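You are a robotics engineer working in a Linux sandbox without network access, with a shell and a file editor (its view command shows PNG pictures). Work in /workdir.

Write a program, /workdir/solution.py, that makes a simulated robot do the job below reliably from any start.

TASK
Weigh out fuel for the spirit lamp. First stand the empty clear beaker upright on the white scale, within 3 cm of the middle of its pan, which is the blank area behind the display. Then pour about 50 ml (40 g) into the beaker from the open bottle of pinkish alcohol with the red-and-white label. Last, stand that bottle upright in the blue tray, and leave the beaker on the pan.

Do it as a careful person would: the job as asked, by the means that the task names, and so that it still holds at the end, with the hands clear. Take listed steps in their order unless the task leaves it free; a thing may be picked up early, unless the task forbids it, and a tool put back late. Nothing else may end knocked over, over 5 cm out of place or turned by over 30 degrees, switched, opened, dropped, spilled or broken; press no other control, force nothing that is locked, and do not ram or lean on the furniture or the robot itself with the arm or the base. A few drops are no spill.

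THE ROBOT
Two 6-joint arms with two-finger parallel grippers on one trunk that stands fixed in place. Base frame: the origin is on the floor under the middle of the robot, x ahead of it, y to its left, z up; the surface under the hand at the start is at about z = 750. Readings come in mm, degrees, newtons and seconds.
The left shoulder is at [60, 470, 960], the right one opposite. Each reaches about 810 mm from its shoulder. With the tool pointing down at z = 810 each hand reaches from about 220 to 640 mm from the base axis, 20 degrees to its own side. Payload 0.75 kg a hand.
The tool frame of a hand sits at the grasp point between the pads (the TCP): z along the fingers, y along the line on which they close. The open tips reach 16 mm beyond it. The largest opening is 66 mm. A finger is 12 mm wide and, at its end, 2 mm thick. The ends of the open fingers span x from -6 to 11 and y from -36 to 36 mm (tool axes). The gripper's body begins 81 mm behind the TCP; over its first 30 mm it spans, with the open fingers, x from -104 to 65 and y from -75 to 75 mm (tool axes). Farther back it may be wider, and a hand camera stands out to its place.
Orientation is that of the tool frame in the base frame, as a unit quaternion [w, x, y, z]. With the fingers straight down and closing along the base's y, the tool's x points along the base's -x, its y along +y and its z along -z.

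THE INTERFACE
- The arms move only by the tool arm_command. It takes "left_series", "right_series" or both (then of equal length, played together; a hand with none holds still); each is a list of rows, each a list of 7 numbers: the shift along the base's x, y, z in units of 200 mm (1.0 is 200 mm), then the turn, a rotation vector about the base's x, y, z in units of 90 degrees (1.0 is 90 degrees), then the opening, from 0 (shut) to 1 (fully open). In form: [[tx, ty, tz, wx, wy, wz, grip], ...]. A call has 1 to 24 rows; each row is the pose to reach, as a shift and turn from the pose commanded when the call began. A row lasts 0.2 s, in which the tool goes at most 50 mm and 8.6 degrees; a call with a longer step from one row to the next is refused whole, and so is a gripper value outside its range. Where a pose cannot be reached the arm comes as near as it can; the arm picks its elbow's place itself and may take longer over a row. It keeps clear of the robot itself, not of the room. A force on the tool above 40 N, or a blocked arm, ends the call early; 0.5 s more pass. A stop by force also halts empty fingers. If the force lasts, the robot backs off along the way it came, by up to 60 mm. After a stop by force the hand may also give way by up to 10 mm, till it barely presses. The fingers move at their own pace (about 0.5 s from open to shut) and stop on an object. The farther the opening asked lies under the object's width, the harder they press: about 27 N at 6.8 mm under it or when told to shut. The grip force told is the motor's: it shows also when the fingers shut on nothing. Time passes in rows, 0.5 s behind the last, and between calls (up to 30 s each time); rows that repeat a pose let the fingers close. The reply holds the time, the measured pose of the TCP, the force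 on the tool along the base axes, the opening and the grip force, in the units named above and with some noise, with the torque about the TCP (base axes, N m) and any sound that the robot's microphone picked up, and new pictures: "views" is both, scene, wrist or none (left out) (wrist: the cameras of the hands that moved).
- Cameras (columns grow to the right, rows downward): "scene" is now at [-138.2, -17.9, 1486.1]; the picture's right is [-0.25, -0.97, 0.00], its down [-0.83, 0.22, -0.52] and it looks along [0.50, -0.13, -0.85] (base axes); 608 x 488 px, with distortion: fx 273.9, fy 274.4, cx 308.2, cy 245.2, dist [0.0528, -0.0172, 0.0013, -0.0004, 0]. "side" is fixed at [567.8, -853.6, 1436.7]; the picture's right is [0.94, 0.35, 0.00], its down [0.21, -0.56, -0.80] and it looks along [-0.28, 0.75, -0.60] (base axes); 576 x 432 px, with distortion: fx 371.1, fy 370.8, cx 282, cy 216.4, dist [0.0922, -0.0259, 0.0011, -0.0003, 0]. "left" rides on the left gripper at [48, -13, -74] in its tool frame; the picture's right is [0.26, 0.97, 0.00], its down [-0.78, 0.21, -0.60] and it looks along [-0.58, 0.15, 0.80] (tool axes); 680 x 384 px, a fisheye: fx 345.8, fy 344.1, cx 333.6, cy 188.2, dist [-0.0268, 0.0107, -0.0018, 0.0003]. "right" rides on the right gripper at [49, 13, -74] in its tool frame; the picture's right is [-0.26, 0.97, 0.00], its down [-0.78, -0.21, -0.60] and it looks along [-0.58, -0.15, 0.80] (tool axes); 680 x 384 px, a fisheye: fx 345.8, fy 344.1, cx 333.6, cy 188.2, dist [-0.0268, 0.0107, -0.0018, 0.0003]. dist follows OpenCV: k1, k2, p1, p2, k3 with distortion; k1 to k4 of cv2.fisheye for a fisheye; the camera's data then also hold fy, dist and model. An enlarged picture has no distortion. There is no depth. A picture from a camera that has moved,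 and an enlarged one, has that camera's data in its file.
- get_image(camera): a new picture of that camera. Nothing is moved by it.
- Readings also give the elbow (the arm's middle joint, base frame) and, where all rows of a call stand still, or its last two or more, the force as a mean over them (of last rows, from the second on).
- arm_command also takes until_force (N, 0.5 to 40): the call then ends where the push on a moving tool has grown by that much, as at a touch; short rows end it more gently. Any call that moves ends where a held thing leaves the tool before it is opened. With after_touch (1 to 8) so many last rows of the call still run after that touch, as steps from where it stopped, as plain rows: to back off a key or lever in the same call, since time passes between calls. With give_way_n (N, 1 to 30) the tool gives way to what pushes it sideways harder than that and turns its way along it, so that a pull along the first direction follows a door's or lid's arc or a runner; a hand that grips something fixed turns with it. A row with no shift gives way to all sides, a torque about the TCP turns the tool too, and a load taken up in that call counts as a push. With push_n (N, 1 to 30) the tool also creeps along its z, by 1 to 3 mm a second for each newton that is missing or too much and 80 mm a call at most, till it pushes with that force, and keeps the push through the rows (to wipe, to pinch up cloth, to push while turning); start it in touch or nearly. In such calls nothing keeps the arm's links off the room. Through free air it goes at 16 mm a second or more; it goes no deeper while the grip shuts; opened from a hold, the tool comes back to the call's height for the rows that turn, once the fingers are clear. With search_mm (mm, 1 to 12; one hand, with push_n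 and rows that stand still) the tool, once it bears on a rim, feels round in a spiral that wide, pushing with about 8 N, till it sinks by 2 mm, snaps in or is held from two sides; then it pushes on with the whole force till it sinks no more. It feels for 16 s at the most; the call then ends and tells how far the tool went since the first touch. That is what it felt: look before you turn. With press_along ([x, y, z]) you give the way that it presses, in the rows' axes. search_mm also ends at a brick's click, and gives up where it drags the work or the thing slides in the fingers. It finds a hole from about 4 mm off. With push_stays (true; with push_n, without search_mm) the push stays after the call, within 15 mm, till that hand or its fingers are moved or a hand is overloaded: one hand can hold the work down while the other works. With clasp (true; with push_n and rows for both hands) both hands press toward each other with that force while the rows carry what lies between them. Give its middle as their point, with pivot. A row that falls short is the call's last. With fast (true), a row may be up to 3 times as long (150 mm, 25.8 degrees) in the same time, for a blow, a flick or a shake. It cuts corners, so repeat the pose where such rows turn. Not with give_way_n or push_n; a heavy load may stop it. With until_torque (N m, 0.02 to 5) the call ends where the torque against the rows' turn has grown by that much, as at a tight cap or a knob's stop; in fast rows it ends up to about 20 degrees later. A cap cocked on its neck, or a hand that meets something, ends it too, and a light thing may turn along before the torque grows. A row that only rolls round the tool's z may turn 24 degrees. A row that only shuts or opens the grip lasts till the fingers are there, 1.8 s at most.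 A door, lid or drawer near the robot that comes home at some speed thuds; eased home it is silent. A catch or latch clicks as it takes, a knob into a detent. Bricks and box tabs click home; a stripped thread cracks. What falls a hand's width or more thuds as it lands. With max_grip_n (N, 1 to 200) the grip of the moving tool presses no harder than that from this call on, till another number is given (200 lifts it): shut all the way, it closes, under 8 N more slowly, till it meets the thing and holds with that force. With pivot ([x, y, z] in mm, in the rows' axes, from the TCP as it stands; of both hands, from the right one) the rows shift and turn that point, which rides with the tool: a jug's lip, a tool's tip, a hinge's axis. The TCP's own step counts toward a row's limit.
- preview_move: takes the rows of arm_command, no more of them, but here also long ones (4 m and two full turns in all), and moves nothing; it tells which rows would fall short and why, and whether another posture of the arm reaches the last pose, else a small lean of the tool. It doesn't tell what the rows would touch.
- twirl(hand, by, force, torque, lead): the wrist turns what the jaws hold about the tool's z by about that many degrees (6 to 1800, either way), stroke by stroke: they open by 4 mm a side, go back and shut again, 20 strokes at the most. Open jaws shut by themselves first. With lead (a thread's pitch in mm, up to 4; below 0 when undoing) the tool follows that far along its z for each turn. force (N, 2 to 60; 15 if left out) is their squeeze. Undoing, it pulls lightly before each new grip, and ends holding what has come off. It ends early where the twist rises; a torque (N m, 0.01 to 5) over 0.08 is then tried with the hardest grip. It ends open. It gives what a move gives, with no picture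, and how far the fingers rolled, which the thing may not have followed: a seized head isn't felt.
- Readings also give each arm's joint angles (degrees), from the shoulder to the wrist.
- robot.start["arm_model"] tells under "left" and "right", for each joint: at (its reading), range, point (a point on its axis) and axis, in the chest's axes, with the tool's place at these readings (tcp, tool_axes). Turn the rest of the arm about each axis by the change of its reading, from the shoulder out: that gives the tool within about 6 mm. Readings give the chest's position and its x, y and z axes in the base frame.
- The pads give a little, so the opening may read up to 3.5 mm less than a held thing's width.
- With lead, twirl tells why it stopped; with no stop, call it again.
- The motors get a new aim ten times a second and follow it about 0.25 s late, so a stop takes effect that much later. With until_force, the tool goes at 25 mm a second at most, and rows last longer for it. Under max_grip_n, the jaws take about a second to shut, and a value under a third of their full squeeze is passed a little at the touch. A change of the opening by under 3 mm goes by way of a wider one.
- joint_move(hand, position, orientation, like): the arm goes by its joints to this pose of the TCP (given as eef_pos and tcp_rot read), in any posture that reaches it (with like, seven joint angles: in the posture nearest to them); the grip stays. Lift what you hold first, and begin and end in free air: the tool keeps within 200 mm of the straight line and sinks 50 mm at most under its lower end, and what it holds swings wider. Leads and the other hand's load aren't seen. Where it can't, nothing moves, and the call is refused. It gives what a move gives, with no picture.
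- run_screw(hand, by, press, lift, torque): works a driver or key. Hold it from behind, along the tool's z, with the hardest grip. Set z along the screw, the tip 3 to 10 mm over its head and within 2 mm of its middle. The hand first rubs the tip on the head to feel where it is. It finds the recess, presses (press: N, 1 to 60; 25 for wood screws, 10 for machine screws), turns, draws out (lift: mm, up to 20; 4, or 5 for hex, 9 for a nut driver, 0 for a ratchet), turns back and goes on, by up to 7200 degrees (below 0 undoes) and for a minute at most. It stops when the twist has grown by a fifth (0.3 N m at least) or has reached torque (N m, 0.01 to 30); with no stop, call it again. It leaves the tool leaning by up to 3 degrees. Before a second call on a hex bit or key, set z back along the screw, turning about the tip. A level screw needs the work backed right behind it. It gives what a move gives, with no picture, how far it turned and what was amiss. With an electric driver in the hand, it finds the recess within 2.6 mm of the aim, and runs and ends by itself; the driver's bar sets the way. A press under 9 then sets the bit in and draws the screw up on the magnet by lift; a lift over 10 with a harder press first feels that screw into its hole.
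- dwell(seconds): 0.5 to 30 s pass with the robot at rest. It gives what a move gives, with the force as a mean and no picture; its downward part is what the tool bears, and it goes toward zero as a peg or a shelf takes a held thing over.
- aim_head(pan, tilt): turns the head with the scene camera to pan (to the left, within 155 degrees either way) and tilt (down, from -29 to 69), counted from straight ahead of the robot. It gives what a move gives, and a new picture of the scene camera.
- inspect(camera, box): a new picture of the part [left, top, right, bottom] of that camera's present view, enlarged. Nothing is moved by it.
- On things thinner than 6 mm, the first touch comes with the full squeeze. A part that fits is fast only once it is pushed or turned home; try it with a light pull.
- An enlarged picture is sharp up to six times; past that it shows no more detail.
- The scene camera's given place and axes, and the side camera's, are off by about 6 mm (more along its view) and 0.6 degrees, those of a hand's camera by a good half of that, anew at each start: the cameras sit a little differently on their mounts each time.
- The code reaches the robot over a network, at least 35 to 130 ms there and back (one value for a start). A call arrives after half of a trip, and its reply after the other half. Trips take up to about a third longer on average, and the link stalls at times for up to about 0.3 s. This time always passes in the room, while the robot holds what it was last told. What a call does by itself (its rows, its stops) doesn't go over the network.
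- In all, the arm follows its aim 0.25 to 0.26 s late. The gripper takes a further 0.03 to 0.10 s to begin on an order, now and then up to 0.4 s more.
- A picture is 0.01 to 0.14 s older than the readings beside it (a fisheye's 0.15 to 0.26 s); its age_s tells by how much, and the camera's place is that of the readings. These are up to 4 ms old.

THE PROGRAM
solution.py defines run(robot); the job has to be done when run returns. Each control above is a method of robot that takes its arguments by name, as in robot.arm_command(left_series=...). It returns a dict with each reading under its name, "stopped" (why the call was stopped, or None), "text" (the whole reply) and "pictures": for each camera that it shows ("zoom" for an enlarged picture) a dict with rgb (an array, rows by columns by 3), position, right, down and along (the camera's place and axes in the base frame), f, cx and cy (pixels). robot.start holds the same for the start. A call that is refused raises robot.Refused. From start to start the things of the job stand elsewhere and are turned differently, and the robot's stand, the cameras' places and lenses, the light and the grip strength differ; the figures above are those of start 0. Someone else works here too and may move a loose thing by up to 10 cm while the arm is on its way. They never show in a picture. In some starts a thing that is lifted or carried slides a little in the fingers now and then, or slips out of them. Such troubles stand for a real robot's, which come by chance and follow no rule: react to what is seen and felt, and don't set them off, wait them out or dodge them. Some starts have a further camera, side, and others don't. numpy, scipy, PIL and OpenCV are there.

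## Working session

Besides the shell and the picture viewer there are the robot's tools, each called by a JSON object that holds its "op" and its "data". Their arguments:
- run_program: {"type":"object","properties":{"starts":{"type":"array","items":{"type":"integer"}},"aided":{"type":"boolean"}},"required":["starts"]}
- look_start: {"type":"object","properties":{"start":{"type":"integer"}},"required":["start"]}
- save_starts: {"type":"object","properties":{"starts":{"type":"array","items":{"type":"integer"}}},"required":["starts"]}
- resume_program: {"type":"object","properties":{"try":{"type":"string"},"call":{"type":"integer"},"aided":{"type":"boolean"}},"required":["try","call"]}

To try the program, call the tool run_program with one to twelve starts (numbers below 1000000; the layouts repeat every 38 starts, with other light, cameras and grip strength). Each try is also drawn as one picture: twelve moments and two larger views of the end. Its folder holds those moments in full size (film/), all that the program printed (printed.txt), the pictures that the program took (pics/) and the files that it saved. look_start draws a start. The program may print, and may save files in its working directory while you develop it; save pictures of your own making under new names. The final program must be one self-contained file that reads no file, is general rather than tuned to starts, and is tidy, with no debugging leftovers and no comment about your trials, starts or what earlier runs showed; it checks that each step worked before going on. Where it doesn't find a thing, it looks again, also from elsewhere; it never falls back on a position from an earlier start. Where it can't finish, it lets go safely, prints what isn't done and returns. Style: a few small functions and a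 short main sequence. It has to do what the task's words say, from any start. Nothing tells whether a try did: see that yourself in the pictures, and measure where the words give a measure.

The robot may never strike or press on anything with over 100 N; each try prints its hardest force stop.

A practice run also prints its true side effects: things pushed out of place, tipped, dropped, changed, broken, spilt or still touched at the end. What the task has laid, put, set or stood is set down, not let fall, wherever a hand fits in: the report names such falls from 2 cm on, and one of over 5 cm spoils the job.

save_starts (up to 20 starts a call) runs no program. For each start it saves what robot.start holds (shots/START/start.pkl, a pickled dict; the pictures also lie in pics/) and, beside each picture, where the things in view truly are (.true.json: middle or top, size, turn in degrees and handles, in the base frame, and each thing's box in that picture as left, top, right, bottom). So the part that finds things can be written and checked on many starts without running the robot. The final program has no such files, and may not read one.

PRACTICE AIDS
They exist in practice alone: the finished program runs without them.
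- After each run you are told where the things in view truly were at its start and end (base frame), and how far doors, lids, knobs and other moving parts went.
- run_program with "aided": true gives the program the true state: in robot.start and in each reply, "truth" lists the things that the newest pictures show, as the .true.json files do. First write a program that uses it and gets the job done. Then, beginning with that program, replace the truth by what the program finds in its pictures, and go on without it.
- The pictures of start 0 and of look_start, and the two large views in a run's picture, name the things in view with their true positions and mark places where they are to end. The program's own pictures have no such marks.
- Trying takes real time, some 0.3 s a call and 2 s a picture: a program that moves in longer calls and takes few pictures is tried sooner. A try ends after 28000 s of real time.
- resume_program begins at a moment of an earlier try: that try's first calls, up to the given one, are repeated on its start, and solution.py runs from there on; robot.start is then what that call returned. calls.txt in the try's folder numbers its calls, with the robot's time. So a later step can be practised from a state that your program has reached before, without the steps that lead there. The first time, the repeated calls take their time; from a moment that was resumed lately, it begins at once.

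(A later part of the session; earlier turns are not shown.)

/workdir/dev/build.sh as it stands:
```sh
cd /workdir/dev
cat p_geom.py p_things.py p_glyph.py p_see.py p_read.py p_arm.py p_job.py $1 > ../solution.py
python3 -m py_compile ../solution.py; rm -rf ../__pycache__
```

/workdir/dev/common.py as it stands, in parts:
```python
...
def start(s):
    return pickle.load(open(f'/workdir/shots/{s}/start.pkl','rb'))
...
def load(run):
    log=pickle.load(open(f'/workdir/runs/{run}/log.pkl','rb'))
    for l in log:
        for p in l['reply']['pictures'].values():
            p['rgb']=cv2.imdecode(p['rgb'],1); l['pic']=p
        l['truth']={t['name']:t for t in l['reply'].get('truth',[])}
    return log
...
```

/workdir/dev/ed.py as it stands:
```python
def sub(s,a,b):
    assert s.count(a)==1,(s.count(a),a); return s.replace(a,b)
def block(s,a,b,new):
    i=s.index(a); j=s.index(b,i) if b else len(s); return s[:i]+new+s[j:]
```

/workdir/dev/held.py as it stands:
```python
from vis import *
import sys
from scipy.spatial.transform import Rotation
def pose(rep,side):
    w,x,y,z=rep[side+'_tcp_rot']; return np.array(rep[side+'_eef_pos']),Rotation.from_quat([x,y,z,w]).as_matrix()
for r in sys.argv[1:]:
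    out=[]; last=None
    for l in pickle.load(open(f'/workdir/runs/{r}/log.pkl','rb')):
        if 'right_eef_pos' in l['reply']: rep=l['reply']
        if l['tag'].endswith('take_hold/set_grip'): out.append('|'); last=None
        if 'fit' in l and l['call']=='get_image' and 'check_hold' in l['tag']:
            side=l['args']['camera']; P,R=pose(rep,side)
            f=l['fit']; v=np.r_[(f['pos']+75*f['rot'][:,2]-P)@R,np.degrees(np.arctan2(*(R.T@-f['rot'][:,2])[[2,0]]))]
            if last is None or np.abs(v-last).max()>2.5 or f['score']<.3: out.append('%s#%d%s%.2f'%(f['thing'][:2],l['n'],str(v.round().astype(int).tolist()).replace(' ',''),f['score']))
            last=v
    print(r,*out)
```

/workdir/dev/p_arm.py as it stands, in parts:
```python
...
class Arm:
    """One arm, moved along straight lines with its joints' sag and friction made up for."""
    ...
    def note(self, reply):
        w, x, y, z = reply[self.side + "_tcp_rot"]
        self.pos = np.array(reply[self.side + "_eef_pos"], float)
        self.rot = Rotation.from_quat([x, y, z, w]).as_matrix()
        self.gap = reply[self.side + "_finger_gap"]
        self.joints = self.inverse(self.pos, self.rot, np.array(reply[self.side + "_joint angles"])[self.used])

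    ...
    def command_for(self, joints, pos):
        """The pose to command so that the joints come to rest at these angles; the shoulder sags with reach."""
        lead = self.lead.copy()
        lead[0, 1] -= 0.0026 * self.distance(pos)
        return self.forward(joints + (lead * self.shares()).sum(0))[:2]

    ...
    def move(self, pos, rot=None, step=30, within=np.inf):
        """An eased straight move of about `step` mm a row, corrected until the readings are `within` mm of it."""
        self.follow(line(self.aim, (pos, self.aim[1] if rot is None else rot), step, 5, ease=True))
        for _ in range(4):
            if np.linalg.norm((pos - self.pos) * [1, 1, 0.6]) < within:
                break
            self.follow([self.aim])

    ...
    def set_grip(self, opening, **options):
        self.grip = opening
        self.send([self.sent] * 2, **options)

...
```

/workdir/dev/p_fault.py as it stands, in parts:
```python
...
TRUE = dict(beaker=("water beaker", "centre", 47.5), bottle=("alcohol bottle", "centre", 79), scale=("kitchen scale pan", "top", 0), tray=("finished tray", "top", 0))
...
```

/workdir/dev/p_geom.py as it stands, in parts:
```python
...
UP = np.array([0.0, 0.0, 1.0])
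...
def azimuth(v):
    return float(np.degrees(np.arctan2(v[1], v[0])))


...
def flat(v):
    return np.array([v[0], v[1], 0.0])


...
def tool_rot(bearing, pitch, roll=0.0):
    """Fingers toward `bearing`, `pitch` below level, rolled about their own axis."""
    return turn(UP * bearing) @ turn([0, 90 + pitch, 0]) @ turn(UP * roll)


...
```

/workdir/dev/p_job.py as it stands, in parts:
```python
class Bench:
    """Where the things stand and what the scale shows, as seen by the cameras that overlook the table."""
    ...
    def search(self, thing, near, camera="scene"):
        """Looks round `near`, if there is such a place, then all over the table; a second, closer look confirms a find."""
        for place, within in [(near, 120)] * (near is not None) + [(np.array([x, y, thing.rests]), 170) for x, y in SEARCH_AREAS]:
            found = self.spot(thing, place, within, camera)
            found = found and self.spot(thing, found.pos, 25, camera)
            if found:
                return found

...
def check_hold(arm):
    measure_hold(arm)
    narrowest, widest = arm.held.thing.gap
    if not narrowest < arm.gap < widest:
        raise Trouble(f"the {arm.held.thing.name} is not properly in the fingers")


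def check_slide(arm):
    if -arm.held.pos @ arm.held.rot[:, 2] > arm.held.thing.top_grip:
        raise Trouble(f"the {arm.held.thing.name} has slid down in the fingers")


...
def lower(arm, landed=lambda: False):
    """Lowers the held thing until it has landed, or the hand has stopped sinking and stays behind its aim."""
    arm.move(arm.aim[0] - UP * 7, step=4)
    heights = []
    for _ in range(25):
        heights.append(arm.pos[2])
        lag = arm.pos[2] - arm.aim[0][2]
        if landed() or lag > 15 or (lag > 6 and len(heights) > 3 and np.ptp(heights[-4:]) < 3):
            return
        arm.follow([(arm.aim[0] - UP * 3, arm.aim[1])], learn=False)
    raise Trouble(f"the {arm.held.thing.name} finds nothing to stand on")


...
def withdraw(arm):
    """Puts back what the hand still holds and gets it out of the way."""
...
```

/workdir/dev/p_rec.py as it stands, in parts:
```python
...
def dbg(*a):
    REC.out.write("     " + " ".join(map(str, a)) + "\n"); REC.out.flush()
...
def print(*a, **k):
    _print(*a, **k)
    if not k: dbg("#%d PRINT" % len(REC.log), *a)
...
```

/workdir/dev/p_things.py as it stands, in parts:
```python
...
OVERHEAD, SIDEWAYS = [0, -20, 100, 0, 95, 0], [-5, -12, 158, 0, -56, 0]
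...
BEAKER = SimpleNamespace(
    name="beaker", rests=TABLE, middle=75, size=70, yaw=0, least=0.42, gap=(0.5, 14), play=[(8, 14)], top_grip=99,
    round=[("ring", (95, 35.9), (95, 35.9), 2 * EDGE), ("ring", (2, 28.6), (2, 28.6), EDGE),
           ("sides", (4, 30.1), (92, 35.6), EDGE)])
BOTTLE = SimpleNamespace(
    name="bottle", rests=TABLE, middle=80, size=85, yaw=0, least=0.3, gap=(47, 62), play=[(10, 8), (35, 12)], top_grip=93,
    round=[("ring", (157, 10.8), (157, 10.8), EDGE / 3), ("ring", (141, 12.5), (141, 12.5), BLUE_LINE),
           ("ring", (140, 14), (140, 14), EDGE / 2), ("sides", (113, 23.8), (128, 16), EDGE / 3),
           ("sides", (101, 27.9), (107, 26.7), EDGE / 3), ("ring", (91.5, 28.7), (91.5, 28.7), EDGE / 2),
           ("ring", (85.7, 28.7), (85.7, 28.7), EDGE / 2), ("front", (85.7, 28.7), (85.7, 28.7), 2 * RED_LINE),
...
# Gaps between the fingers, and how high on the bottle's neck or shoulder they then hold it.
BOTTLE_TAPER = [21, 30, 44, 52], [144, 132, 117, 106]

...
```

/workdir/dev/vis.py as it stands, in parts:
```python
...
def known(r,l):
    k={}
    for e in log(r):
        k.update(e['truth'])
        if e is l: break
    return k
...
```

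```bash
cd /workdir/dev; cat > p_res.py <<'E'


# ---- development: resume with the bottle in the right hand
def _run(robot):
    now = robot.start
    robot.start = pickle.load(open("/workdir/shots/75/start.pkl", "rb"))
    bench, left, right = Bench(robot), Arm(robot, "left"), Arm(robot, "right")
    for arm in (left, right):
        arm.note(now); arm.aim = arm.pos, arm.rot; arm.sent = arm.command_for(arm.joints, arm.pos)
    left.parked = True; left.sent = left.aim
    right.posture, right.grip = SIDEWAYS, 0
    rot = tool_rot(azimuth(np.array([0.6821, 0.7145, 0])) - 11, 25)
    cam = np.array([276.0, -263.6, 811.3])
    rot = right.rot if np.linalg.norm(flat(right.pos - cam)) < 100 else rot
    tcp = cam - rot @ [49, 13, -74]
    right.held = SimpleNamespace(thing=BOTTLE, taken=(tcp - UP * 75, rot), pos=-75 * UP @ right.rot, rot=right.rot.T)
    dbg("taken", tcp, "pos", right.pos, "gap", right.gap, "bearing", azimuth(right.rot[:, 2]), azimuth(rot[:, 2]))
    robot.get_image(camera="scene")
    robot.dwell(seconds=0.5)
    try:
        check_hold(right); check_slide(right)
    except Trouble as t:
        print(t)
    dbg("held at", -right.held.pos @ right.held.rot[:, 2])
    withdraw(right)
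    robot.get_image(camera="scene")
    dbg(robot.known["alcohol bottle"])
E
cat p_rec.py p_res.py > /tmp/p_both.py; sh build.sh /tmp/p_both.py
```

```text
(no output)
```

{"op": "resume_program", "data": {"try": "021_start75", "call": 71, "aided": true}}

```text
start 75: the program ran to its end; ended at 112 s after 11 calls; force stops 0; side effects: none; picture: runs/024_start75/film.png
truly, at the start (base frame, mm): water beaker middle [504.0, 198.0, 798.0], turned 33.0 degrees; kitchen scale pan top [430.0, -50.0, 768.0], turned -90.0 degrees; alcohol bottle middle [345.0, -210.0, 829.0], turned -148.0 degrees; finished tray top [505.0, -241.0, 754.0], turned 25.0 degrees; kitchen scale middle [412.0, -50.0, 759.0], turned -90.0 degrees; kitchen scale tare button middle [326.0, -105.0, 769.0], slid to -0.0 (shut 0.0, open 2.0); green mixing bowl middle [592.0, 60.0, 788.0], turned -90.0 degrees; blue job tray middle [505.0, -241.0, 765.0], turned 25.0 degrees; plaster mixing spatula middle [645.0, -59.0, 755.0], turned -28.0 degrees
truly, at the end (base frame, mm): water beaker middle [425.0, -53.0, 816.0], turned 2.0 degrees; kitchen scale pan top [430.0, -50.0, 768.0], turned -90.0 degrees; alcohol bottle middle [348.0, -201.0, 829.0], turned -144.0 degrees; finished tray top [505.0, -241.0, 754.0], turned 25.0 degrees; yellow note middle [742.0, -632.0, 1027.0], turned -90.0 degrees; white plastic dish middle [755.0, -614.0, 1067.0], turned -90.0 degrees; blue job tray middle [505.0, -241.0, 765.0], turned 25.0 degrees; black phone middle [763.0, -480.0, 829.0], turned -46.0 degrees; beige note middle [743.0, -747.0, 1012.0], turned -90.0 degrees; grey phone stand middle [758.0, -591.0, 766.0], turned -96.0 degrees; cream note middle [735.0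, -828.0, 1012.0], turned -90.0 degrees
truly, parts that move: kitchen scale tare button slides from 0 (shut) to 2 (open) mm: -0 at the start, -0 to -0 on the way, -0 at the end; articulator upper arm turns from 0 (shut) to 115 (open) degrees: -0 at the start, -0 to -0 on the way, -0 at the end; top bench drawer unit drawer slides from 0 (shut) to 495 (open) mm: 0 at the start, 0 to 0 on the way, 0 at the end; second bench drawer unit drawer slides from 0 (shut) to 495 (open) mm: 0 at the start, 0 to 0 on the way, 0 at the end
the bottle is not properly in the fingers
```

```bash
cd /workdir/dev; cut -c1-210 ../runs/024_start75/trace.txt
```

```text
     fingers 1.05 [-1.4  3.1  5.8]
     fingers 1.03 [-3.4 -0.   3.1]
     taken [ 336.6 -198.6  823.6] pos [ 335.9 -196.7  872.6] gap 43.6 bearing 54.33604187231386 54.33604187231386
#2 100.3 [_run]  
     #2 PRINT the bottle is not properly in the fingers
     held at 117.42857142857143
#3 101.8 [_run/withdraw/lower/move] r [336.4, -195.1, 873.4] off [0.5 1.6 7.8] gap 42.6 Fz 14.3 TRUE [349.0, -200.0, 829.0] tilt 1 foot 750.0 
#4 102.6 [_run/withdraw/lower] r [338.8, -192.3, 873.9] off [ 2.9  4.4 11.3] gap 42.6 Fz 25.1 TRUE [351.0, -198.0, 830.0] tilt 3 foot 749.0 
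#5 103.4 [_run/withdraw/lower] r [339.0, -192.1, 873.9] off [ 3.1  4.6 14.3] gap 42.6 Fz 26.7 TRUE [351.0, -198.0, 830.0] tilt 3 foot 749.0 
#6 104.3 [_run/withdraw/lower] r [339.3, -191.9, 873.9] off [ 3.4  4.8 17.3] gap 42.6 Fz 35.0 TRUE [351.0, -197.0, 830.0] tilt 3 foot 749.0 
     #7 MOVED _run/withdraw/let_go/set_grip alcohol bottle [351.0, -197.0, 830.0] [348.0, -201.0, 829.0] tilt 0
#7 105.5 [_run/withdraw/let_go/set_grip] r [333.1, -198.0, 851.5] off [-2.8 -1.3 -5.1] gap 65.3 Fz 5.8 TRUE [348.0, -201.0, 829.0] tilt 0 foot 750.0 
#8 108.0 [_run/withdraw/let_go/move] r [296.1, -247.3, 907.3] off [-3.   0.6  0.3] gap 65.3 Fz -13.1 TRUE [348.0, -201.0, 829.0] tilt 0 foot 750.0 
#9 109.4 [_run/withdraw/let_go/move] r [298.1, -249.4, 1019.4] off [-1.  -1.5 -0.6] gap 65.3 Fz -7.3 TRUE [348.0, -201.0, 829.0] tilt 0 foot 750.0 
#10 112.0 [_run/withdraw/let_go/park] r [422.7, -500.2, 1017.4] off [ 123.6 -252.3   -2.6] gap 65.3 Fz 11.0 TRUE [348.0, -201.0, 829.0] tilt 0 foot 750.0 
     {'name': 'alcohol bottle', 'centre': [348.0, -201.0, 829.0], 'size': [56.0, 56.0, 158.0], 'yaw': -144.0, 'tilt': 0, 'foot_top_z': [750.0, 908.0]}
```

{"op": "resume_program", "data": {"try": "021_start75", "call": 79, "aided": true}}

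```text
start 75: the program ran to its end; ended at 146 s after 29 calls; force stops 0; side effects: none; picture: runs/025_start75/film.png
truly, at the start (base frame, mm): water beaker middle [504.0, 198.0, 798.0], turned 33.0 degrees; kitchen scale pan top [430.0, -50.0, 768.0], turned -90.0 degrees; alcohol bottle middle [345.0, -210.0, 829.0], turned -148.0 degrees; finished tray top [505.0, -241.0, 754.0], turned 25.0 degrees; kitchen scale middle [412.0, -50.0, 759.0], turned -90.0 degrees; kitchen scale tare button middle [326.0, -105.0, 769.0], slid to -0.0 (shut 0.0, open 2.0); green mixing bowl middle [592.0, 60.0, 788.0], turned -90.0 degrees; blue job tray middle [505.0, -241.0, 765.0], turned 25.0 degrees; plaster mixing spatula middle [645.0, -59.0, 755.0], turned -28.0 degrees
truly, at the end (base frame, mm): water beaker middle [425.0, -53.0, 816.0], turned 2.0 degrees; kitchen scale pan top [430.0, -50.0, 768.0], turned -90.0 degrees; alcohol bottle middle [363.0, -231.0, 829.0], turned -164.0 degrees; finished tray top [505.0, -241.0, 754.0], turned 25.0 degrees; yellow note middle [742.0, -632.0, 1027.0], turned -90.0 degrees; white plastic dish middle [755.0, -614.0, 1067.0], turned -90.0 degrees; blue job tray middle [505.0, -241.0, 765.0], turned 25.0 degrees; black phone middle [763.0, -480.0, 829.0], turned -46.0 degrees; beige note middle [743.0, -747.0, 1012.0], turned -90.0 degrees; grey phone stand middle [758.0, -591.0, 766.0], turned -96.0 degrees; cream note middle [735.0, -828.0, 1012.0], turned -90.0 degrees
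truly, parts that move: kitchen scale tare button slides from 0 (shut) to 2 (open) mm: -0 at the start, -0 to -0 on the way, -0 at the end; top bench drawer unit drawer slides from 0 (shut) to 495 (open) mm: 0 at the start, 0 to 0 on the way, 0 at the end; articulator upper arm turns from 0 (shut) to 115 (open) degrees: -0 at the start, -0 to -0 on the way, -0 at the end
the bottle has slid down in the fingers
```

```bash
cd /workdir/dev; cut -c1-190 ../runs/025_start75/trace.txt | sed 's/_run\///'
```

```text
     fingers 1.05 [-1.4  3.1  5.8]
     fingers 1.03 [-3.4 -0.   3.1]
     taken [ 355.1 -223.4  824.4] pos [ 445.  -159.5  955.9] gap 53.5 bearing 59.412740769664374 35.328977750855366
#2 114.4 [_run]  
     #3 fit check_hold/measure_hold/look bottle 0.14 [ 447.8 -155.   873.5] tilt 1.3 err [-2.8  8.1 11.5]
     #4 fit check_hold/measure_hold/look bottle 0.14 [ 448.9 -153.3  871.7] tilt 0.9 err [-3.2  6.4  9.7]
     #5 fit check_hold/measure_hold/look bottle 0.49 [ 451.3 -150.3  857.1] tilt 3.7 err [-3.5  6.4 -6.1]
     #5 PRINT the bottle has slid down in the fingers
     held at 99.31421243106239
     #6 fit withdraw/measure_hold/look bottle 0.48 [ 451.6 -150.   857.8] tilt 3.8 err [-4.2  6.6 -6.3]
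#7 122.2 [withdraw/carry/move] r [350.4, -223.0, 931.7] off [-0.3  2.9 13.6] gap 53.5 Fz -8.4 TRUE [358.0, -231.0, 911.0] tilt 3 foot 830.0 
#8 123.0 [withdraw/carry/move] r [350.2, -225.5, 932.2] off [-0.5  0.4 14.1] gap 53.5 Fz 7.1 TRUE [358.0, -233.0, 911.0] tilt 4 foot 830.0 
#9 123.8 [withdraw/carry/move] r [352.3, -224.7, 929.5] off [ 1.6  1.2 11.4] gap 53.5 Fz 0.6 TRUE [360.0, -233.0, 909.0] tilt 4 foot 827.0 
#10 124.7 [withdraw/carry/move] r [351.7, -226.0, 924.1] off [ 1.  -0.1  6. ] gap 53.5 Fz 8.7 TRUE [359.0, -233.0, 903.0] tilt 3 foot 822.0 
     #11 fit withdraw/measure_hold/look bottle 0.47 [ 356.1 -223.7  822.4] tilt 0.6 err [-3.5  9.9 -1.6]
#12 127.5 [withdraw/carry/move] r [347.8, -222.9, 882.3] off [-3.8  2.3  1.1] gap 53.5 Fz 9.2 TRUE [356.0, -232.0, 861.0] tilt 3 foot 781.0 
#13 128.5 [withdraw/lower/move] r [349.2, -224.3, 874.0] off [-2.4  0.9 -0.2] gap 53.5 Fz 7.3 TRUE [357.0, -233.0, 853.0] tilt 3 foot 773.0 
#14 129.4 [withdraw/lower] r [350.3, -225.2, 870.3] off [-1.3 -0.  -0.9] gap 53.5 Fz 8.6 TRUE [359.0, -234.0, 849.0] tilt 3 foot 769.0 
#15 130.2 [withdraw/lower] r [351.2, -225.2, 867.8] off [-0.4 -0.  -0.4] gap 53.5 Fz 8.0 TRUE [360.0, -234.0, 847.0] tilt 3 foot 767.0 
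#16 131.0 [withdraw/lower] r [351.8, -225.5, 865.5] off [ 0.2 -0.3  0.3] gap 53.5 Fz 7.5 TRUE [360.0, -235.0, 845.0] tilt 3 foot 764.0 
#17 131.8 [withdraw/lower] r [352.3, -225.4, 863.0] off [ 0.7 -0.2  0.8] gap 53.5 Fz 7.8 TRUE [361.0, -235.0, 842.0] tilt 3 foot 762.0 
#18 132.6 [withdraw/lower] r [352.1, -225.4, 860.3] off [ 0.5 -0.2  1.1] gap 53.5 Fz 8.6 TRUE [361.0, -235.0, 839.0] tilt 3 foot 759.0 
#19 133.4 [withdraw/lower] r [352.5, -225.3, 857.5] off [ 0.9 -0.1  1.3] gap 53.5 Fz 7.9 TRUE [361.0, -235.0, 837.0] tilt 3 foot 756.0 
#20 134.2 [withdraw/lower] r [352.8, -226.6, 853.9] off [ 1.2 -1.4  0.7] gap 53.5 Fz 8.6 TRUE [361.0, -236.0, 833.0] tilt 2 foot 753.0 
#21 135.1 [withdraw/lower] r [351.6, -224.1, 850.6] off [0.  1.1 0.4] gap 53.5 Fz 8.7 TRUE [361.0, -234.0, 830.0] tilt 3 foot 749.0 
#22 135.9 [withdraw/lower] r [353.0, -225.1, 850.7] off [1.4 0.1 3.5] gap 53.5 Fz 12.4 TRUE [362.0, -235.0, 830.0] tilt 3 foot 749.0 
#23 136.8 [withdraw/lower] r [353.8, -225.0, 850.5] off [2.2 0.2 6.3] gap 53.5 Fz 14.1 TRUE [363.0, -235.0, 830.0] tilt 3 foot 749.0 
#24 137.6 [withdraw/lower] r [354.4, -223.7, 850.1] off [2.8 1.5 8.9] gap 53.5 Fz 16.8 TRUE [363.0, -234.0, 830.0] tilt 2 foot 749.0 
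     #25 MOVED withdraw/let_go/set_grip alcohol bottle [363.0, -234.0, 830.0] [363.0, -231.0, 829.0] tilt 0
#25 138.8 [withdraw/let_go/set_grip] r [352.1, -223.6, 843.2] off [0.5 1.6 2. ] gap 66.0 Fz 8.4 TRUE [363.0, -231.0, 829.0] tilt 0 foot 750.0 
#26 141.2 [withdraw/let_go/move] r [304.3, -260.5, 906.0] off [ 2.9  0.3 11.4] gap 66.0 Fz -13.9 TRUE [363.0, -231.0, 829.0] tilt 0 foot 750.0 
#27 143.0 [withdraw/let_go/move] r [308.7, -263.9, 1027.9] off [ 7.3 -3.1  7.9] gap 66.0 Fz -5.9 TRUE [363.0, -231.0, 829.0] tilt 0 foot 750.0 
#28 146.0 [withdraw/let_go/park] r [422.5, -500.7, 1017.0] off [ 121.1 -239.9   -3. ] gap 66.0 Fz 11.3 TRUE [363.0, -231.0, 829.0] tilt 0 foot 750.0 
     {'name': 'alcohol bottle', 'centre': [363.0, -231.0, 829.0], 'size': [56.0, 56.0, 158.0], 'yaw': -164.0, 'tilt': 0, 'foot_top_z': [750.0, 908.0]}
```

```bash
cd /workdir/dev; python3 - <<'E'
import glob,re,numpy as np
free=[];last=[]
for d in sorted(glob.glob('/workdir/runs/01[3-6]_start*')):
    cur=[]
    for l in open(d+'/trace.txt'):
        if not l.startswith('#'): continue
        m=re.search(r'\[(\S*)\] [lr] .* off \[\s*(\S+)\s+(\S+)\s+(\S+?)\s*\] gap (\S+) Fz (\S+)(?: TRUE .* tilt (\d+) foot (\S+))?',l)
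        if not m: continue
        if '/lower' in m[1]: cur.append(m)
        elif cur:
            if cur[-1][8]:
                end=float(cur[-1][8])
                free+=[(float(c[6]),float(c[4]),d[-7:],c[1][:12]) for c in cur if c[8] and float(c[8])>end+2]
                last.append((float(cur[-1][6]),float(cur[-1][4]),d[-7:],cur[-1][1][:12]))
            cur=[]
print(len(free),sorted(free)[-6:]); print(sorted(free,key=lambda x:x[1])[-4:]); print(len(last),sorted(last)[-8:])
E
python3 held.py 022_start75
```

```text
821 [(8.0, 0.5, '_start0', 'withdraw/low'), (8.0, 0.5, '_start0', 'withdraw/low'), (8.1, 0.6, '_start0', 'withdraw/low'), (8.2, 0.0, '_start0', 'withdraw/low'), (8.6, 0.2, '_start0', 'withdraw/low'), (9.0, 0.0, '_start0', 'withdraw/low')]
[(-2.1, 3.8, 'start46', 'place_beaker'), (3.6, 5.2, 'start49', 'place_bottle'), (5.5, 5.2, 'start49', 'place_bottle'), (0.3, 6.5, '_start8', 'place_beaker')]
111 [(17.5, 11.4, 'start16', 'place_beaker'), (17.6, 8.2, '_start0', 'withdraw/low'), (18.5, 9.4, '_start0', 'withdraw/low'), (18.9, 9.0, '_start0', 'withdraw/low'), (22.9, 7.3, 'start10', 'withdraw/low'), (23.1, 7.0, 'start10', 'withdraw/low'), (26.1, 8.0, 'start14', 'withdraw/low'), (26.3, 7.5, 'start10', 'withdraw/low')]
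022_start75 | be#20[5,33,7,64]0.37 be#26[4,32,10,69]0.37 | be#58[6,-33,9,75]0.54 | bo#109[-2,0,-2,25]0.40 bo#189[-1,-1,-1,28]0.48
```

```bash
cd /workdir/dev; python3 - <<'E'
from ed import *
s=open('p_job.py').read()
s=sub(s,'''    """Lowers the held thing until it has landed, or the hand has stopped sinking and stays behind its aim."""''',
'''    """Lowers the held thing until it has landed, or the hand is borne up and stays behind its aim."""''')
s=sub(s,'''        if landed() or lag > 15 or (lag > 6 and len(heights) > 3 and np.ptp(heights[-4:]) < 3):
''','''        borne = arm.force[2] > 22 or (len(heights) > 3 and np.ptp(heights[-4:]) < 3)
        if landed() or lag > (6 if borne else 15):
''')
open('p_job.py','w').write(s)
s=open('p_arm.py').read()
s=sub(s,'''        self.gap = reply[self.side + "_finger_gap"]
''','''        self.gap, self.force = reply[self.side + "_finger_gap"], reply[self.side + "_ft_force"]
''')
open('p_arm.py','w').write(s)
s=open('p_things.py').read()
s=sub(s,'[21, 30, 44, 52], [144, 132, 117, 106]','[21, 30, 44, 52], [146, 136, 122, 108]')
open('p_things.py','w').write(s)
E
cat > p_f2.py <<'E'


# ---- development faults: neck hang and beaker slip
ATTEMPTS = 10
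_done = set()
def _first(key):
    return not (key in _done or _done.add(key))
_take_hold, _carry_over = take_hold, carry_over
def take_hold(arm, thing, seen, force):
    if thing is BOTTLE and _first("neck"):
        rot = arm.aim[1]
        held = SimpleNamespace(thing=thing, taken=(seen.pos, rot), pos=(seen.pos - arm.pos) @ arm.rot, rot=arm.rot.T @ seen.rot)
        arm.move(arm.aim[0] + UP * 62, step=10, within=3)
        arm.set_grip(0, max_grip_n=force)
        arm.held = held
        dbg("FAULT neck grip")
        return
    _take_hold(arm, thing, seen, force)
    if thing is BEAKER and _first("slip"):
        dbg("FAULT beaker slip")
        arm.set_grip(0.12); arm.set_grip(0)
E
cat p_rec.py p_f2.py > /tmp/p_both.py; sh build.sh /tmp/p_both.py
```

```text
(no output)
```

{"op": "run_program", "data": {"starts": [75,3,10], "aided": true}}

```text
start 75: the program ran to its end; ended at 254 s after 252 calls; force stops 0; side effects: none; picture: runs/026_start75/film.png
truly, at the start (base frame, mm): water beaker middle [504.0, 198.0, 798.0], turned 33.0 degrees; kitchen scale pan top [430.0, -50.0, 768.0], turned -90.0 degrees; alcohol bottle middle [345.0, -210.0, 829.0], turned -148.0 degrees; finished tray top [505.0, -241.0, 754.0], turned 25.0 degrees; kitchen scale middle [412.0, -50.0, 759.0], turned -90.0 degrees; kitchen scale tare button middle [326.0, -105.0, 769.0], slid to -0.0 (shut 0.0, open 2.0); green mixing bowl middle [592.0, 60.0, 788.0], turned -90.0 degrees; blue job tray middle [505.0, -241.0, 765.0], turned 25.0 degrees; plaster mixing spatula middle [645.0, -59.0, 755.0], turned -28.0 degrees
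truly, at the end (base frame, mm): water beaker middle [426.0, -51.0, 816.0], turned 4.0 degrees; kitchen scale pan top [430.0, -50.0, 768.0], turned -90.0 degrees; alcohol bottle middle [508.0, -239.0, 833.0], turned -138.0 degrees; finished tray top [505.0, -241.0, 754.0], turned 25.0 degrees; yellow note middle [742.0, -632.0, 1027.0], turned -90.0 degrees; white plastic dish middle [755.0, -614.0, 1067.0], turned -90.0 degrees; blue job tray middle [505.0, -241.0, 765.0], turned 25.0 degrees; black phone middle [763.0, -480.0, 829.0], turned -46.0 degrees; beige note middle [743.0, -747.0, 1012.0], turned -90.0 degrees; grey phone stand middle [758.0, -591.0, 766.0], turned -96.0 degrees; cream note middle [735.0, -828.0, 1012.0], turned -90.0 degrees
truly, parts that move: kitchen scale tare button slides from 0 (shut) to 2 (open) mm: -0 at the start, -0 to -0 on the way, -0 at the end; articulator upper arm turns from 0 (shut) to 115 (open) degrees: -0 at the start, -0 to -0 on the way, -0 at the end; top bench drawer unit drawer slides from 0 (shut) to 495 (open) mm: 0 at the start, 0 to 0 on the way, 0 at the end; second bench drawer unit drawer slides from 0 (shut) to 495 (open) mm: 0 at the start, 0 to 0 on the way, 0 at the end
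the beaker is not properly in the fingers
the bottle is not properly in the fingers
Done: 40 g poured.

start 3: the program ran to its end; ended at 238 s after 236 calls; force stops 0; side effects: none; picture: runs/026_start3/film.png
truly, at the start (base frame, mm): water beaker middle [317.0, 262.0, 798.0], turned -3.0 degrees; kitchen scale pan top [418.0, 18.0, 768.0], turned -90.0 degrees; alcohol bottle middle [385.0, -244.0, 829.0], turned -9.0 degrees; finished tray top [529.0, -221.0, 754.0], turned 26.0 degrees; kitchen scale middle [400.0, 18.0, 759.0], turned -90.0 degrees; kitchen scale tare button middle [314.0, -37.0, 769.0], slid to -0.0 (shut 0.0, open 2.0); green mixing bowl middle [580.0, 128.0, 788.0], turned -90.0 degrees; plaster mixing spatula middle [633.0, 9.0, 755.0], turned -28.0 degrees; blue job tray middle [529.0, -221.0, 765.0], turned 26.0 degrees
truly, at the end (base frame, mm): water beaker middle [420.0, 18.0, 816.0], turned -19.0 degrees; kitchen scale pan top [418.0, 18.0, 768.0], turned -90.0 degrees; alcohol bottle middle [528.0, -218.0, 833.0], turned 1.0 degrees; finished tray top [529.0, -221.0, 754.0], turned 26.0 degrees; yellow note middle [692.0, -632.0, 1027.0], turned -90.0 degrees; white plastic dish middle [705.0, -614.0, 1067.0], turned -90.0 degrees; black phone middle [713.0, -480.0, 829.0], turned -46.0 degrees; beige note middle [693.0, -747.0, 1012.0], turned -90.0 degrees; grey phone stand middle [709.0, -591.0, 766.0], turned -96.0 degrees; blue job tray middle [529.0, -221.0, 765.0], turned 26.0 degrees; cream note middle [685.0, -828.0, 1012.0], turned -90.0 degrees; bagged cast middle [751.0, -675.0, 796.0], turned 60.0 degrees; tooth case lid middle [700.0, -758.0, 780.0], turned to -0.0 degrees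 (shut 0.0, open 150.0); bagged cast middle [743.0, -684.0, 765.0], turned -70.0 degrees; yellow study cast middle [787.0, -730.0, 1074.0], turned -100.0 degrees; pair of casts in bite middle [796.0, -536.0, 780.0], turned -14.0 degrees
truly, parts that move: kitchen scale tare button slides from 0 (shut) to 2 (open) mm: -0 at the start, -0 to -0 on the way, -0 at the end; top bench drawer unit drawer slides from 0 (shut) to 495 (open) mm: 0 at the start, 0 to 0 on the way, 0 at the end; articulator upper arm turns from 0 (shut) to 115 (open) degrees: -0 at the start, -0 to -0 on the way, -0 at the end; second bench drawer unit drawer slides from 0 (shut) to 495 (open) mm: 0 at the start, 0 to 0 on the way, 0 at the end; tooth case lid turns from 0 (shut) to 150 (open) degrees: -0 at the start, -0 to -0 on the way, -0 at the end
the beaker is not properly in the fingers
the bottle is not properly in the fingers
Done: 40 g poured.

start 10: the program ran to its end; ended at 301 s after 455 calls; force stops 0; side effects: water beaker tipped; water beaker was dropped, not set down; picture: runs/026_start10/film.png
truly, at the start (base frame, mm): water beaker middle [414.0, 122.0, 798.0], turned 110.0 degrees; kitchen scale pan top [418.0, -104.0, 768.0], turned -90.0 degrees; alcohol bottle middle [286.0, -245.0, 829.0], turned 52.0 degrees; finished tray top [519.0, -381.0, 754.0], turned -77.0 degrees; kitchen scale tare button middle [314.0, -159.0, 769.0], slid to -0.0 (shut 0.0, open 2.0); kitchen scale middle [400.0, -104.0, 759.0], turned -90.0 degrees; green mixing bowl middle [580.0, 6.0, 788.0], turned -90.0 degrees; blue job tray middle [519.0, -381.0, 765.0], turned -77.0 degrees
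truly, at the end (base frame, mm): water beaker middle [536.0, 176.0, 783.0], turned 128.0 degrees; kitchen scale pan top [418.0, -104.0, 768.0], turned -90.0 degrees; alcohol bottle middle [286.0, -245.0, 829.0], turned 52.0 degrees; finished tray top [519.0, -381.0, 754.0], turned -77.0 degrees; yellow note middle [692.0, -582.0, 1027.0], turned -90.0 degrees; white plastic dish middle [705.0, -564.0, 1067.0], turned -90.0 degrees; blue job tray middle [519.0, -381.0, 765.0], turned -77.0 degrees; beige note middle [693.0, -697.0, 1012.0], turned -90.0 degrees
truly, parts that move: kitchen scale tare button slides from 0 (shut) to 2 (open) mm: -0 at the start, -0 to -0 on the way, -0 at the end; articulator upper arm turns from 0 (shut) to 115 (open) degrees: -0 at the start, -0 to -0 on the way, -0 at the end; top bench drawer unit drawer slides from 0 (shut) to 495 (open) mm: 0 at the start, 0 to 0 on the way, 0 at the end
the beaker is not where the left hand expects it
the beaker is not properly in the fingers
the beaker is not to be seen standing upright
the beaker is not to be seen standing upright
the beaker is not to be seen standing upright
the beaker is not to be seen standing upright
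the beaker is not to be seen standing upright
the beaker is not to be seen standing upright
the beaker is not to be seen standing upright
the beaker is not to be seen standing upright
the beaker is not to be seen standing upright
the beaker is not to be seen standing upright
Not done: stand the beaker on the scale; pour the alcohol; stand the bottle in the tray
```

```bash
cd /workdir/dev; for s in 75 3 10; do echo == $s; grep -A9 "FAULT beaker" ../runs/026_start$s/trace.txt | grep -v fit | sed 's/pick_beaker/pk/;s/place_beaker/pl/;s/\.0,/,/g' | cut -c1-170; done; for s in 75 3; do echo == $s; grep -A26 "FAULT neck" ../runs/026_start$s/trace.txt | grep -v " fit " | sed 's/\.0,/,/g;s/withdraw/wd/' | cut -c1-150; done
```

```text
== 75
     FAULT beaker slip
#23 29.1 [pk/take_hold/set_grip] l [478.1, 185.6, 873.9] off [-1.   0.9 -3.6] gap 7.3 Fz -6.5 TRUE [518, 209, 798.0] tilt 0 foot 750.0 
#24 30.1 [pk/take_hold/set_grip] l [478.4, 185.5, 874.4] off [-0.7  0.8 -3.1] gap 0.0 Fz -8.0 TRUE [518, 209, 798.0] tilt 0 foot 750.0 
#25 31.7 [pl/move] l [407.6, 182.8, 878.9] off [ 1.5 -2.   1.4] gap 0.0 Fz -4.2 TRUE [518, 209, 798.0] tilt 0 foot 750.0 
#26 34.0 [pl/carry_over/carry/move] l [396.9, -51.9, 888.4] off [ 0.2  1.1 -2.3] gap 0.0 Fz -0.3 TRUE [518, 209, 798.0] tilt 0 foot 750.0 
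     #27 PRINT the beaker is not properly in the fingers
#28 36.1 [withdraw/let_go/set_grip] l [396.5, -53.1, 889.1] off [-0.2 -0.1 -1.6] gap 66.0 Fz 1.1 TRUE [518, 209, 798.0] tilt 0 foot 750.0 
#29 38.6 [withdraw/let_go/move] l [391.2, -22.8, 973.1] off [ 0.1 -0.1 -0.5] gap 66.0 Fz -7.7 TRUE [518, 209, 798.0] tilt 0 foot 750.0 
#30 39.6 [withdraw/let_go/move] l [392.1, -22.8, 1013.9] off [ 1.  -0.1 -6.1] gap 66.0 Fz -7.3 TRUE [518, 209, 798.0] tilt 0 foot 750.0 
== 3
     FAULT beaker slip
#23 29.1 [pk/take_hold/set_grip] l [288.8, 242.3, 882.4] off [ 1.6 -0.6  1.6] gap 8.5 Fz -7.8 TRUE [326, 264, 798.0] tilt 0 foot 750.0 
#24 30.2 [pk/take_hold/set_grip] l [289.4, 242.4, 883.0] off [ 2.2 -0.5  2.2] gap 0.0 Fz -9.0 TRUE [326, 264, 798.0] tilt 0 foot 750.0 
#25 32.6 [pl/carry_over/carry/move] l [385.4, 5.3, 891.2] off [ 0.3  1.4 -4.9] gap 0.0 Fz -1.4 TRUE [326, 264, 798.0] tilt 0 foot 750.0 
     #26 PRINT the beaker is not properly in the fingers
#27 35.8 [withdraw/let_go/set_grip] l [385.2, 4.9, 891.4] off [ 0.1  1.  -4.7] gap 66.1 Fz 2.4 TRUE [326, 264, 798.0] tilt 0 foot 750.0 
#28 38.2 [withdraw/let_go/move] l [377.3, 21.5, 980.3] off [ 0.2  0.2 -3.1] gap 66.1 Fz -8.3 TRUE [326, 264, 798.0] tilt 0 foot 750.0 
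#29 39.1 [withdraw/let_go/move] l [377.7, 21.3, 1016.8] off [ 0.6  0.  -3.2] gap 66.1 Fz -7.4 TRUE [326, 264, 798.0] tilt 0 foot 750.0 
#30 40.9 [withdraw/let_go/park] l [331.4, 469.3, 1109.7] off [-45.7 448.   89.7] gap 66.1 Fz 5.4 TRUE [326, 264, 798.0] tilt 0 foot 750.0 
== 10
     FAULT beaker slip
#37 43.7 [pk/take_hold/set_grip] l [442, 105.9, 880.6] off [-1.3  2.2 -1.8] gap 7.2 Fz -7.4 TRUE [536, 176, 783.0] tilt 86 foot 738.0 
#38 44.9 [pk/take_hold/set_grip] l [441.9, 105.6, 881.9] off [-1.4  1.9 -0.5] gap 0.0 Fz -5.0 TRUE [536, 176, 783.0] tilt 86 foot 738.0 
#39 46.2 [pl/move] l [385.9, 103.8, 882.4] off [ 1.4 -0.4  0. ] gap 0.0 Fz -2.5 TRUE [536, 176, 783.0] tilt 86 foot 738.0 
#40 47.8 [pl/carry_over/carry/move] l [281.3, 30.7, 877.5] off [-1.6  0.5 -0.9] gap 0.0 Fz -0.1 TRUE [536, 176, 783.0] tilt 86 foot 738.0 
     #41 PRINT the beaker is not properly in the fingers
#42 49.8 [withdraw/let_go/set_grip] l [280.4, 29.5, 877.3] off [-2.5 -0.7 -1.1] gap 65.9 Fz 1.8 TRUE [536, 176, 783.0] tilt 86 foot 738.0 
#43 52.1 [withdraw/let_go/move] l [277.6, 46.5, 969.2] off [-0.2 -0.8  3.1] gap 65.9 Fz -8.5 TRUE [536, 176, 783.0] tilt 86 foot 738.0 
#44 53.1 [withdraw/let_go/move] l [278.5, 48.1, 1018.9] off [ 0.7  0.8 -1.1] gap 65.9 Fz -8.0 TRUE [536, 176, 783.0] tilt 86 foot 738.0 
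== 75
     FAULT neck grip
#97 111.2 [pour/move] r [335.4, -199.8, 955.1] off [-0.2 -1.8 -2.5] gap 21.4 Fz -13.9 TRUE [339, -206, 894.0] tilt 2 foot 814.0 
#98 112.6 [pour/move] r [440.7, -157.9, 956.1] off [-0.6 -0.1 -1.5] gap 21.4 Fz 1.4 TRUE [444, -163, 896.0] tilt 3 foot 815.0 
     #98 PRINT the bottle is not properly in the fingers
#99 114.2 [wd/carry/move] r [335.9, -200.6, 961.6] off [ 0.2  0.  -1.2] gap 21.4 Fz -9.4 TRUE [340, -204, 901.0] tilt 4 foot 819.0 
#100 115.3 [wd/carry/move] r [334.9, -200.4, 923.2] off [-0.8  0.2  0.4] gap 21.4 Fz 8.1 TRUE [341, -206, 861.0] tilt 4 foot 780.0 
#101 116.5 [wd/lower/move] r [337.2, -201.5, 915.4] off [ 1.5 -0.9 -0.4] gap 21.4 Fz 7.8 TRUE [344, -207, 854.0] tilt 4 foot 772.0 
#102 117.3 [wd/lower] r [336.6, -200.9, 912.7] off [ 0.9 -0.3 -0.1] gap 21.4 Fz 8.2 TRUE [344, -206, 851.0] tilt 4 foot 769.0 
#103 118.1 [wd/lower] r [336.3, -200.8, 910.0] off [ 0.6 -0.2  0.2] gap 21.4 Fz 8.8 TRUE [343, -207, 848.0] tilt 4 foot 766.0 
#104 118.9 [wd/lower] r [336, -200.5, 906.8] off [0.3 0.1 0. ] gap 21.4 Fz 8.8 TRUE [343, -206, 845.0] tilt 4 foot 763.0 
#105 119.7 [wd/lower] r [336.4, -200.7, 904.4] off [ 0.7 -0.1  0.6] gap 21.4 Fz 7.0 TRUE [344, -206, 842.0] tilt 4 foot 761.0 
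#106 120.5 [wd/lower] r [336.4, -200.7, 901.0] off [ 0.7 -0.1  0.2] gap 21.4 Fz 9.0 TRUE [344, -206, 839.0] tilt 4 foot 757.0 
#107 121.4 [wd/lower] r [335.6, -200.8, 898.5] off [-0.1 -0.2  0.7] gap 21.4 Fz 8.9 TRUE [343, -207, 836.0] tilt 4 foot 754.0 
#108 122.2 [wd/lower] r [335.5, -201.2, 894.6] off [-0.2 -0.6 -0.2] gap 21.4 Fz 6.6 TRUE [343, -207, 832.0] tilt 4 foot 751.0 
#109 123.1 [wd/lower] r [335.7, -200.8, 892.4] off [-0.  -0.2  0.6] gap 21.4 Fz 8.6 TRUE [343, -207, 830.0] tilt 4 foot 749.0 
#110 123.9 [wd/lower] r [336.5, -199.9, 892.4] off [0.8 0.7 3.6] gap 21.4 Fz 11.3 TRUE [344, -207, 830.0] tilt 3 foot 749.0 
#111 124.7 [wd/lower] r [337.3, -199.2, 892.1] off [1.6 1.4 6.3] gap 21.4 Fz 12.8 TRUE [344, -207, 830.0] tilt 3 foot 749.0 
     #112 MOVED wd/let_go/set_grip alcohol bottle [344, -207, 830.0] [345, -203, 829.0] tilt 0
#112 126.5 [wd/let_go/set_grip] r [336.3, -200.4, 887.7] off [0.6 0.2 1.9] gap 66.0 Fz 8.7 TRUE [345, -203, 829.0] tilt 0 foot 750.0 
#113 129.0 [wd/let_go/move] r [298.3, -251.3, 937.0] off [-0.9  1.6  2.3] gap 66.0 Fz -10.2 TRUE [345, -203, 829.0] tilt 0 foot 750.0 
#114 130.2 [wd/let_go/move] r [300.7, -253.9, 1022.3] off [ 1.5 -1.   2.3] gap 66.0 Fz -7.7 TRUE [345, -203, 829.0] tilt 0 foot 750.0 
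#115 132.7 [wd/let_go/park] r [422.8, -499.7, 1017.1] off [ 123.6 -246.8   -2.9] gap 66.0 Fz 11.1 TRUE [345, -203, 829.0] tilt 0 foot 750.0 
     #118 grams 30
== 3
     FAULT neck grip
#96 106.4 [pour/move] r [373.5, -230.5, 970.4] off [ 0.1 -0.4  0.3] gap 20.5 Fz -14.1 TRUE [383, -245, 902.0] tilt 1 foot 822.0 
#97 108.2 [pour/move] r [447.8, -77.7, 966.2] off [-0.1 -0.8 -3.9] gap 20.5 Fz 0.6 TRUE [465, -95, 902.0] tilt 2 foot 821.0 
     #97 PRINT the bottle is not properly in the fingers
#98 109.9 [wd/carry/move] r [371.4, -228.3, 972.7] off [-1.2 -1.5 -3. ] gap 20.5 Fz -4.5 TRUE [380, -246, 904.0] tilt 3 foot 824.0 
#99 110.9 [wd/carry/move] r [372.1, -227.4, 936.2] off [-0.5 -0.6  0.5] gap 20.5 Fz 7.3 TRUE [380, -246, 867.0] tilt 3 foot 786.0 
#100 111.9 [wd/lower/move] r [373.5, -227.2, 928.1] off [ 0.9 -0.4 -0.6] gap 20.5 Fz 7.5 TRUE [381, -245, 859.0] tilt 3 foot 778.0 
#101 112.6 [wd/lower] r [373.1, -227.3, 925.5] off [ 0.5 -0.5 -0.2] gap 20.5 Fz 7.8 TRUE [381, -245, 856.0] tilt 3 foot 776.0 
#102 113.4 [wd/lower] r [373.1, -227.2, 923.0] off [ 0.5 -0.4  0.3] gap 20.5 Fz 8.4 TRUE [381, -245, 853.0] tilt 3 foot 773.0 
#103 114.1 [wd/lower] r [372.9, -227.3, 919.8] off [ 0.3 -0.5  0.1] gap 20.5 Fz 7.9 TRUE [381, -245, 850.0] tilt 3 foot 770.0 
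#104 114.9 [wd/lower] r [372.8, -227.2, 917.0] off [ 0.2 -0.4  0.3] gap 20.5 Fz 7.8 TRUE [381, -245, 847.0] tilt 3 foot 767.0 
#105 115.7 [wd/lower] r [371.7, -226.3, 914.0] off [-0.9  0.5  0.3] gap 20.5 Fz 7.9 TRUE [379, -244, 844.0] tilt 3 foot 764.0 
#106 116.4 [wd/lower] r [372.1, -226.2, 911.0] off [-0.5  0.6  0.3] gap 20.5 Fz 7.1 TRUE [380, -245, 841.0] tilt 3 foot 761.0 
#107 117.2 [wd/lower] r [372.2, -226.9, 907.3] off [-0.4 -0.1 -0.4] gap 20.5 Fz 7.5 TRUE [380, -245, 837.0] tilt 3 foot 757.0 
#108 118.1 [wd/lower] r [372.8, -227.7, 905.0] off [ 0.2 -0.9  0.3] gap 20.5 Fz 4.5 TRUE [381, -246, 835.0] tilt 3 foot 755.0 
#109 118.8 [wd/lower] r [373.4, -227.5, 902.3] off [ 0.8 -0.7  0.6] gap 20.5 Fz 6.9 TRUE [381, -246, 832.0] tilt 3 foot 752.0 
#110 119.7 [wd/lower] r [373.6, -227.1, 899.9] off [ 1.  -0.3  1.2] gap 20.5 Fz 9.2 TRUE [382, -246, 830.0] tilt 3 foot 750.0 
#111 120.5 [wd/lower] r [373.9, -226.7, 900.0] off [1.3 0.1 4.3] gap 20.5 Fz 11.4 TRUE [382, -245, 830.0] tilt 3 foot 749.0 
#112 121.2 [wd/lower] r [375.6, -225.3, 900.1] off [3.  1.5 7.4] gap 20.3 Fz 12.0 TRUE [383, -244, 830.0] tilt 4 foot 749.0 
     #113 MOVED wd/let_go/set_grip alcohol bottle [383, -244, 830.0] [381, -250, 829.0] tilt 0
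#113 122.6 [wd/let_go/set_grip] r [375.9, -225.8, 895.1] off [3.3 1.  2.4] gap 66.1 Fz 1.5 TRUE [381, -250, 829.0] tilt 0 foot 750.0 
#114 124.9 [wd/let_go/move] r [332.5, -275, 944.9] off [1.  0.  2.4] gap 66.1 Fz -8.2 TRUE [381, -250, 829.0] tilt 0 foot 750.0 
#115 126.1 [wd/let_go/move] r [330.6, -273.7, 1022.1] off [-0.9  1.3  2.1] gap 66.1 Fz -8.0 TRUE [381, -250, 829.0] tilt 0 foot 750.0 
#116 128.6 [wd/let_go/park] r [422.9, -500.4, 1017.3] off [  91.4 -225.4   -2.7] gap 66.1 Fz 10.5 TRUE [381, -250, 829.0] tilt 0 foot 750.0 
     #119 grams 30
```

```bash
cd /workdir/dev; sh build.sh; cp ../solution.py final_v2.py; md5sum ../solution.py; grep -c "" ../solution.py; grep -n -E "Recorder|dbg|truth|pickle|open\(" ../solution.py; awk 'length>125{print FILENAME": "FNR": "length}' ../solution.py
```

```text
49f67cec3d148db8f025f1de73366401  ../solution.py
800
../solution.py: 114: 126
../solution.py: 429: 130
../solution.py: 591: 126
```

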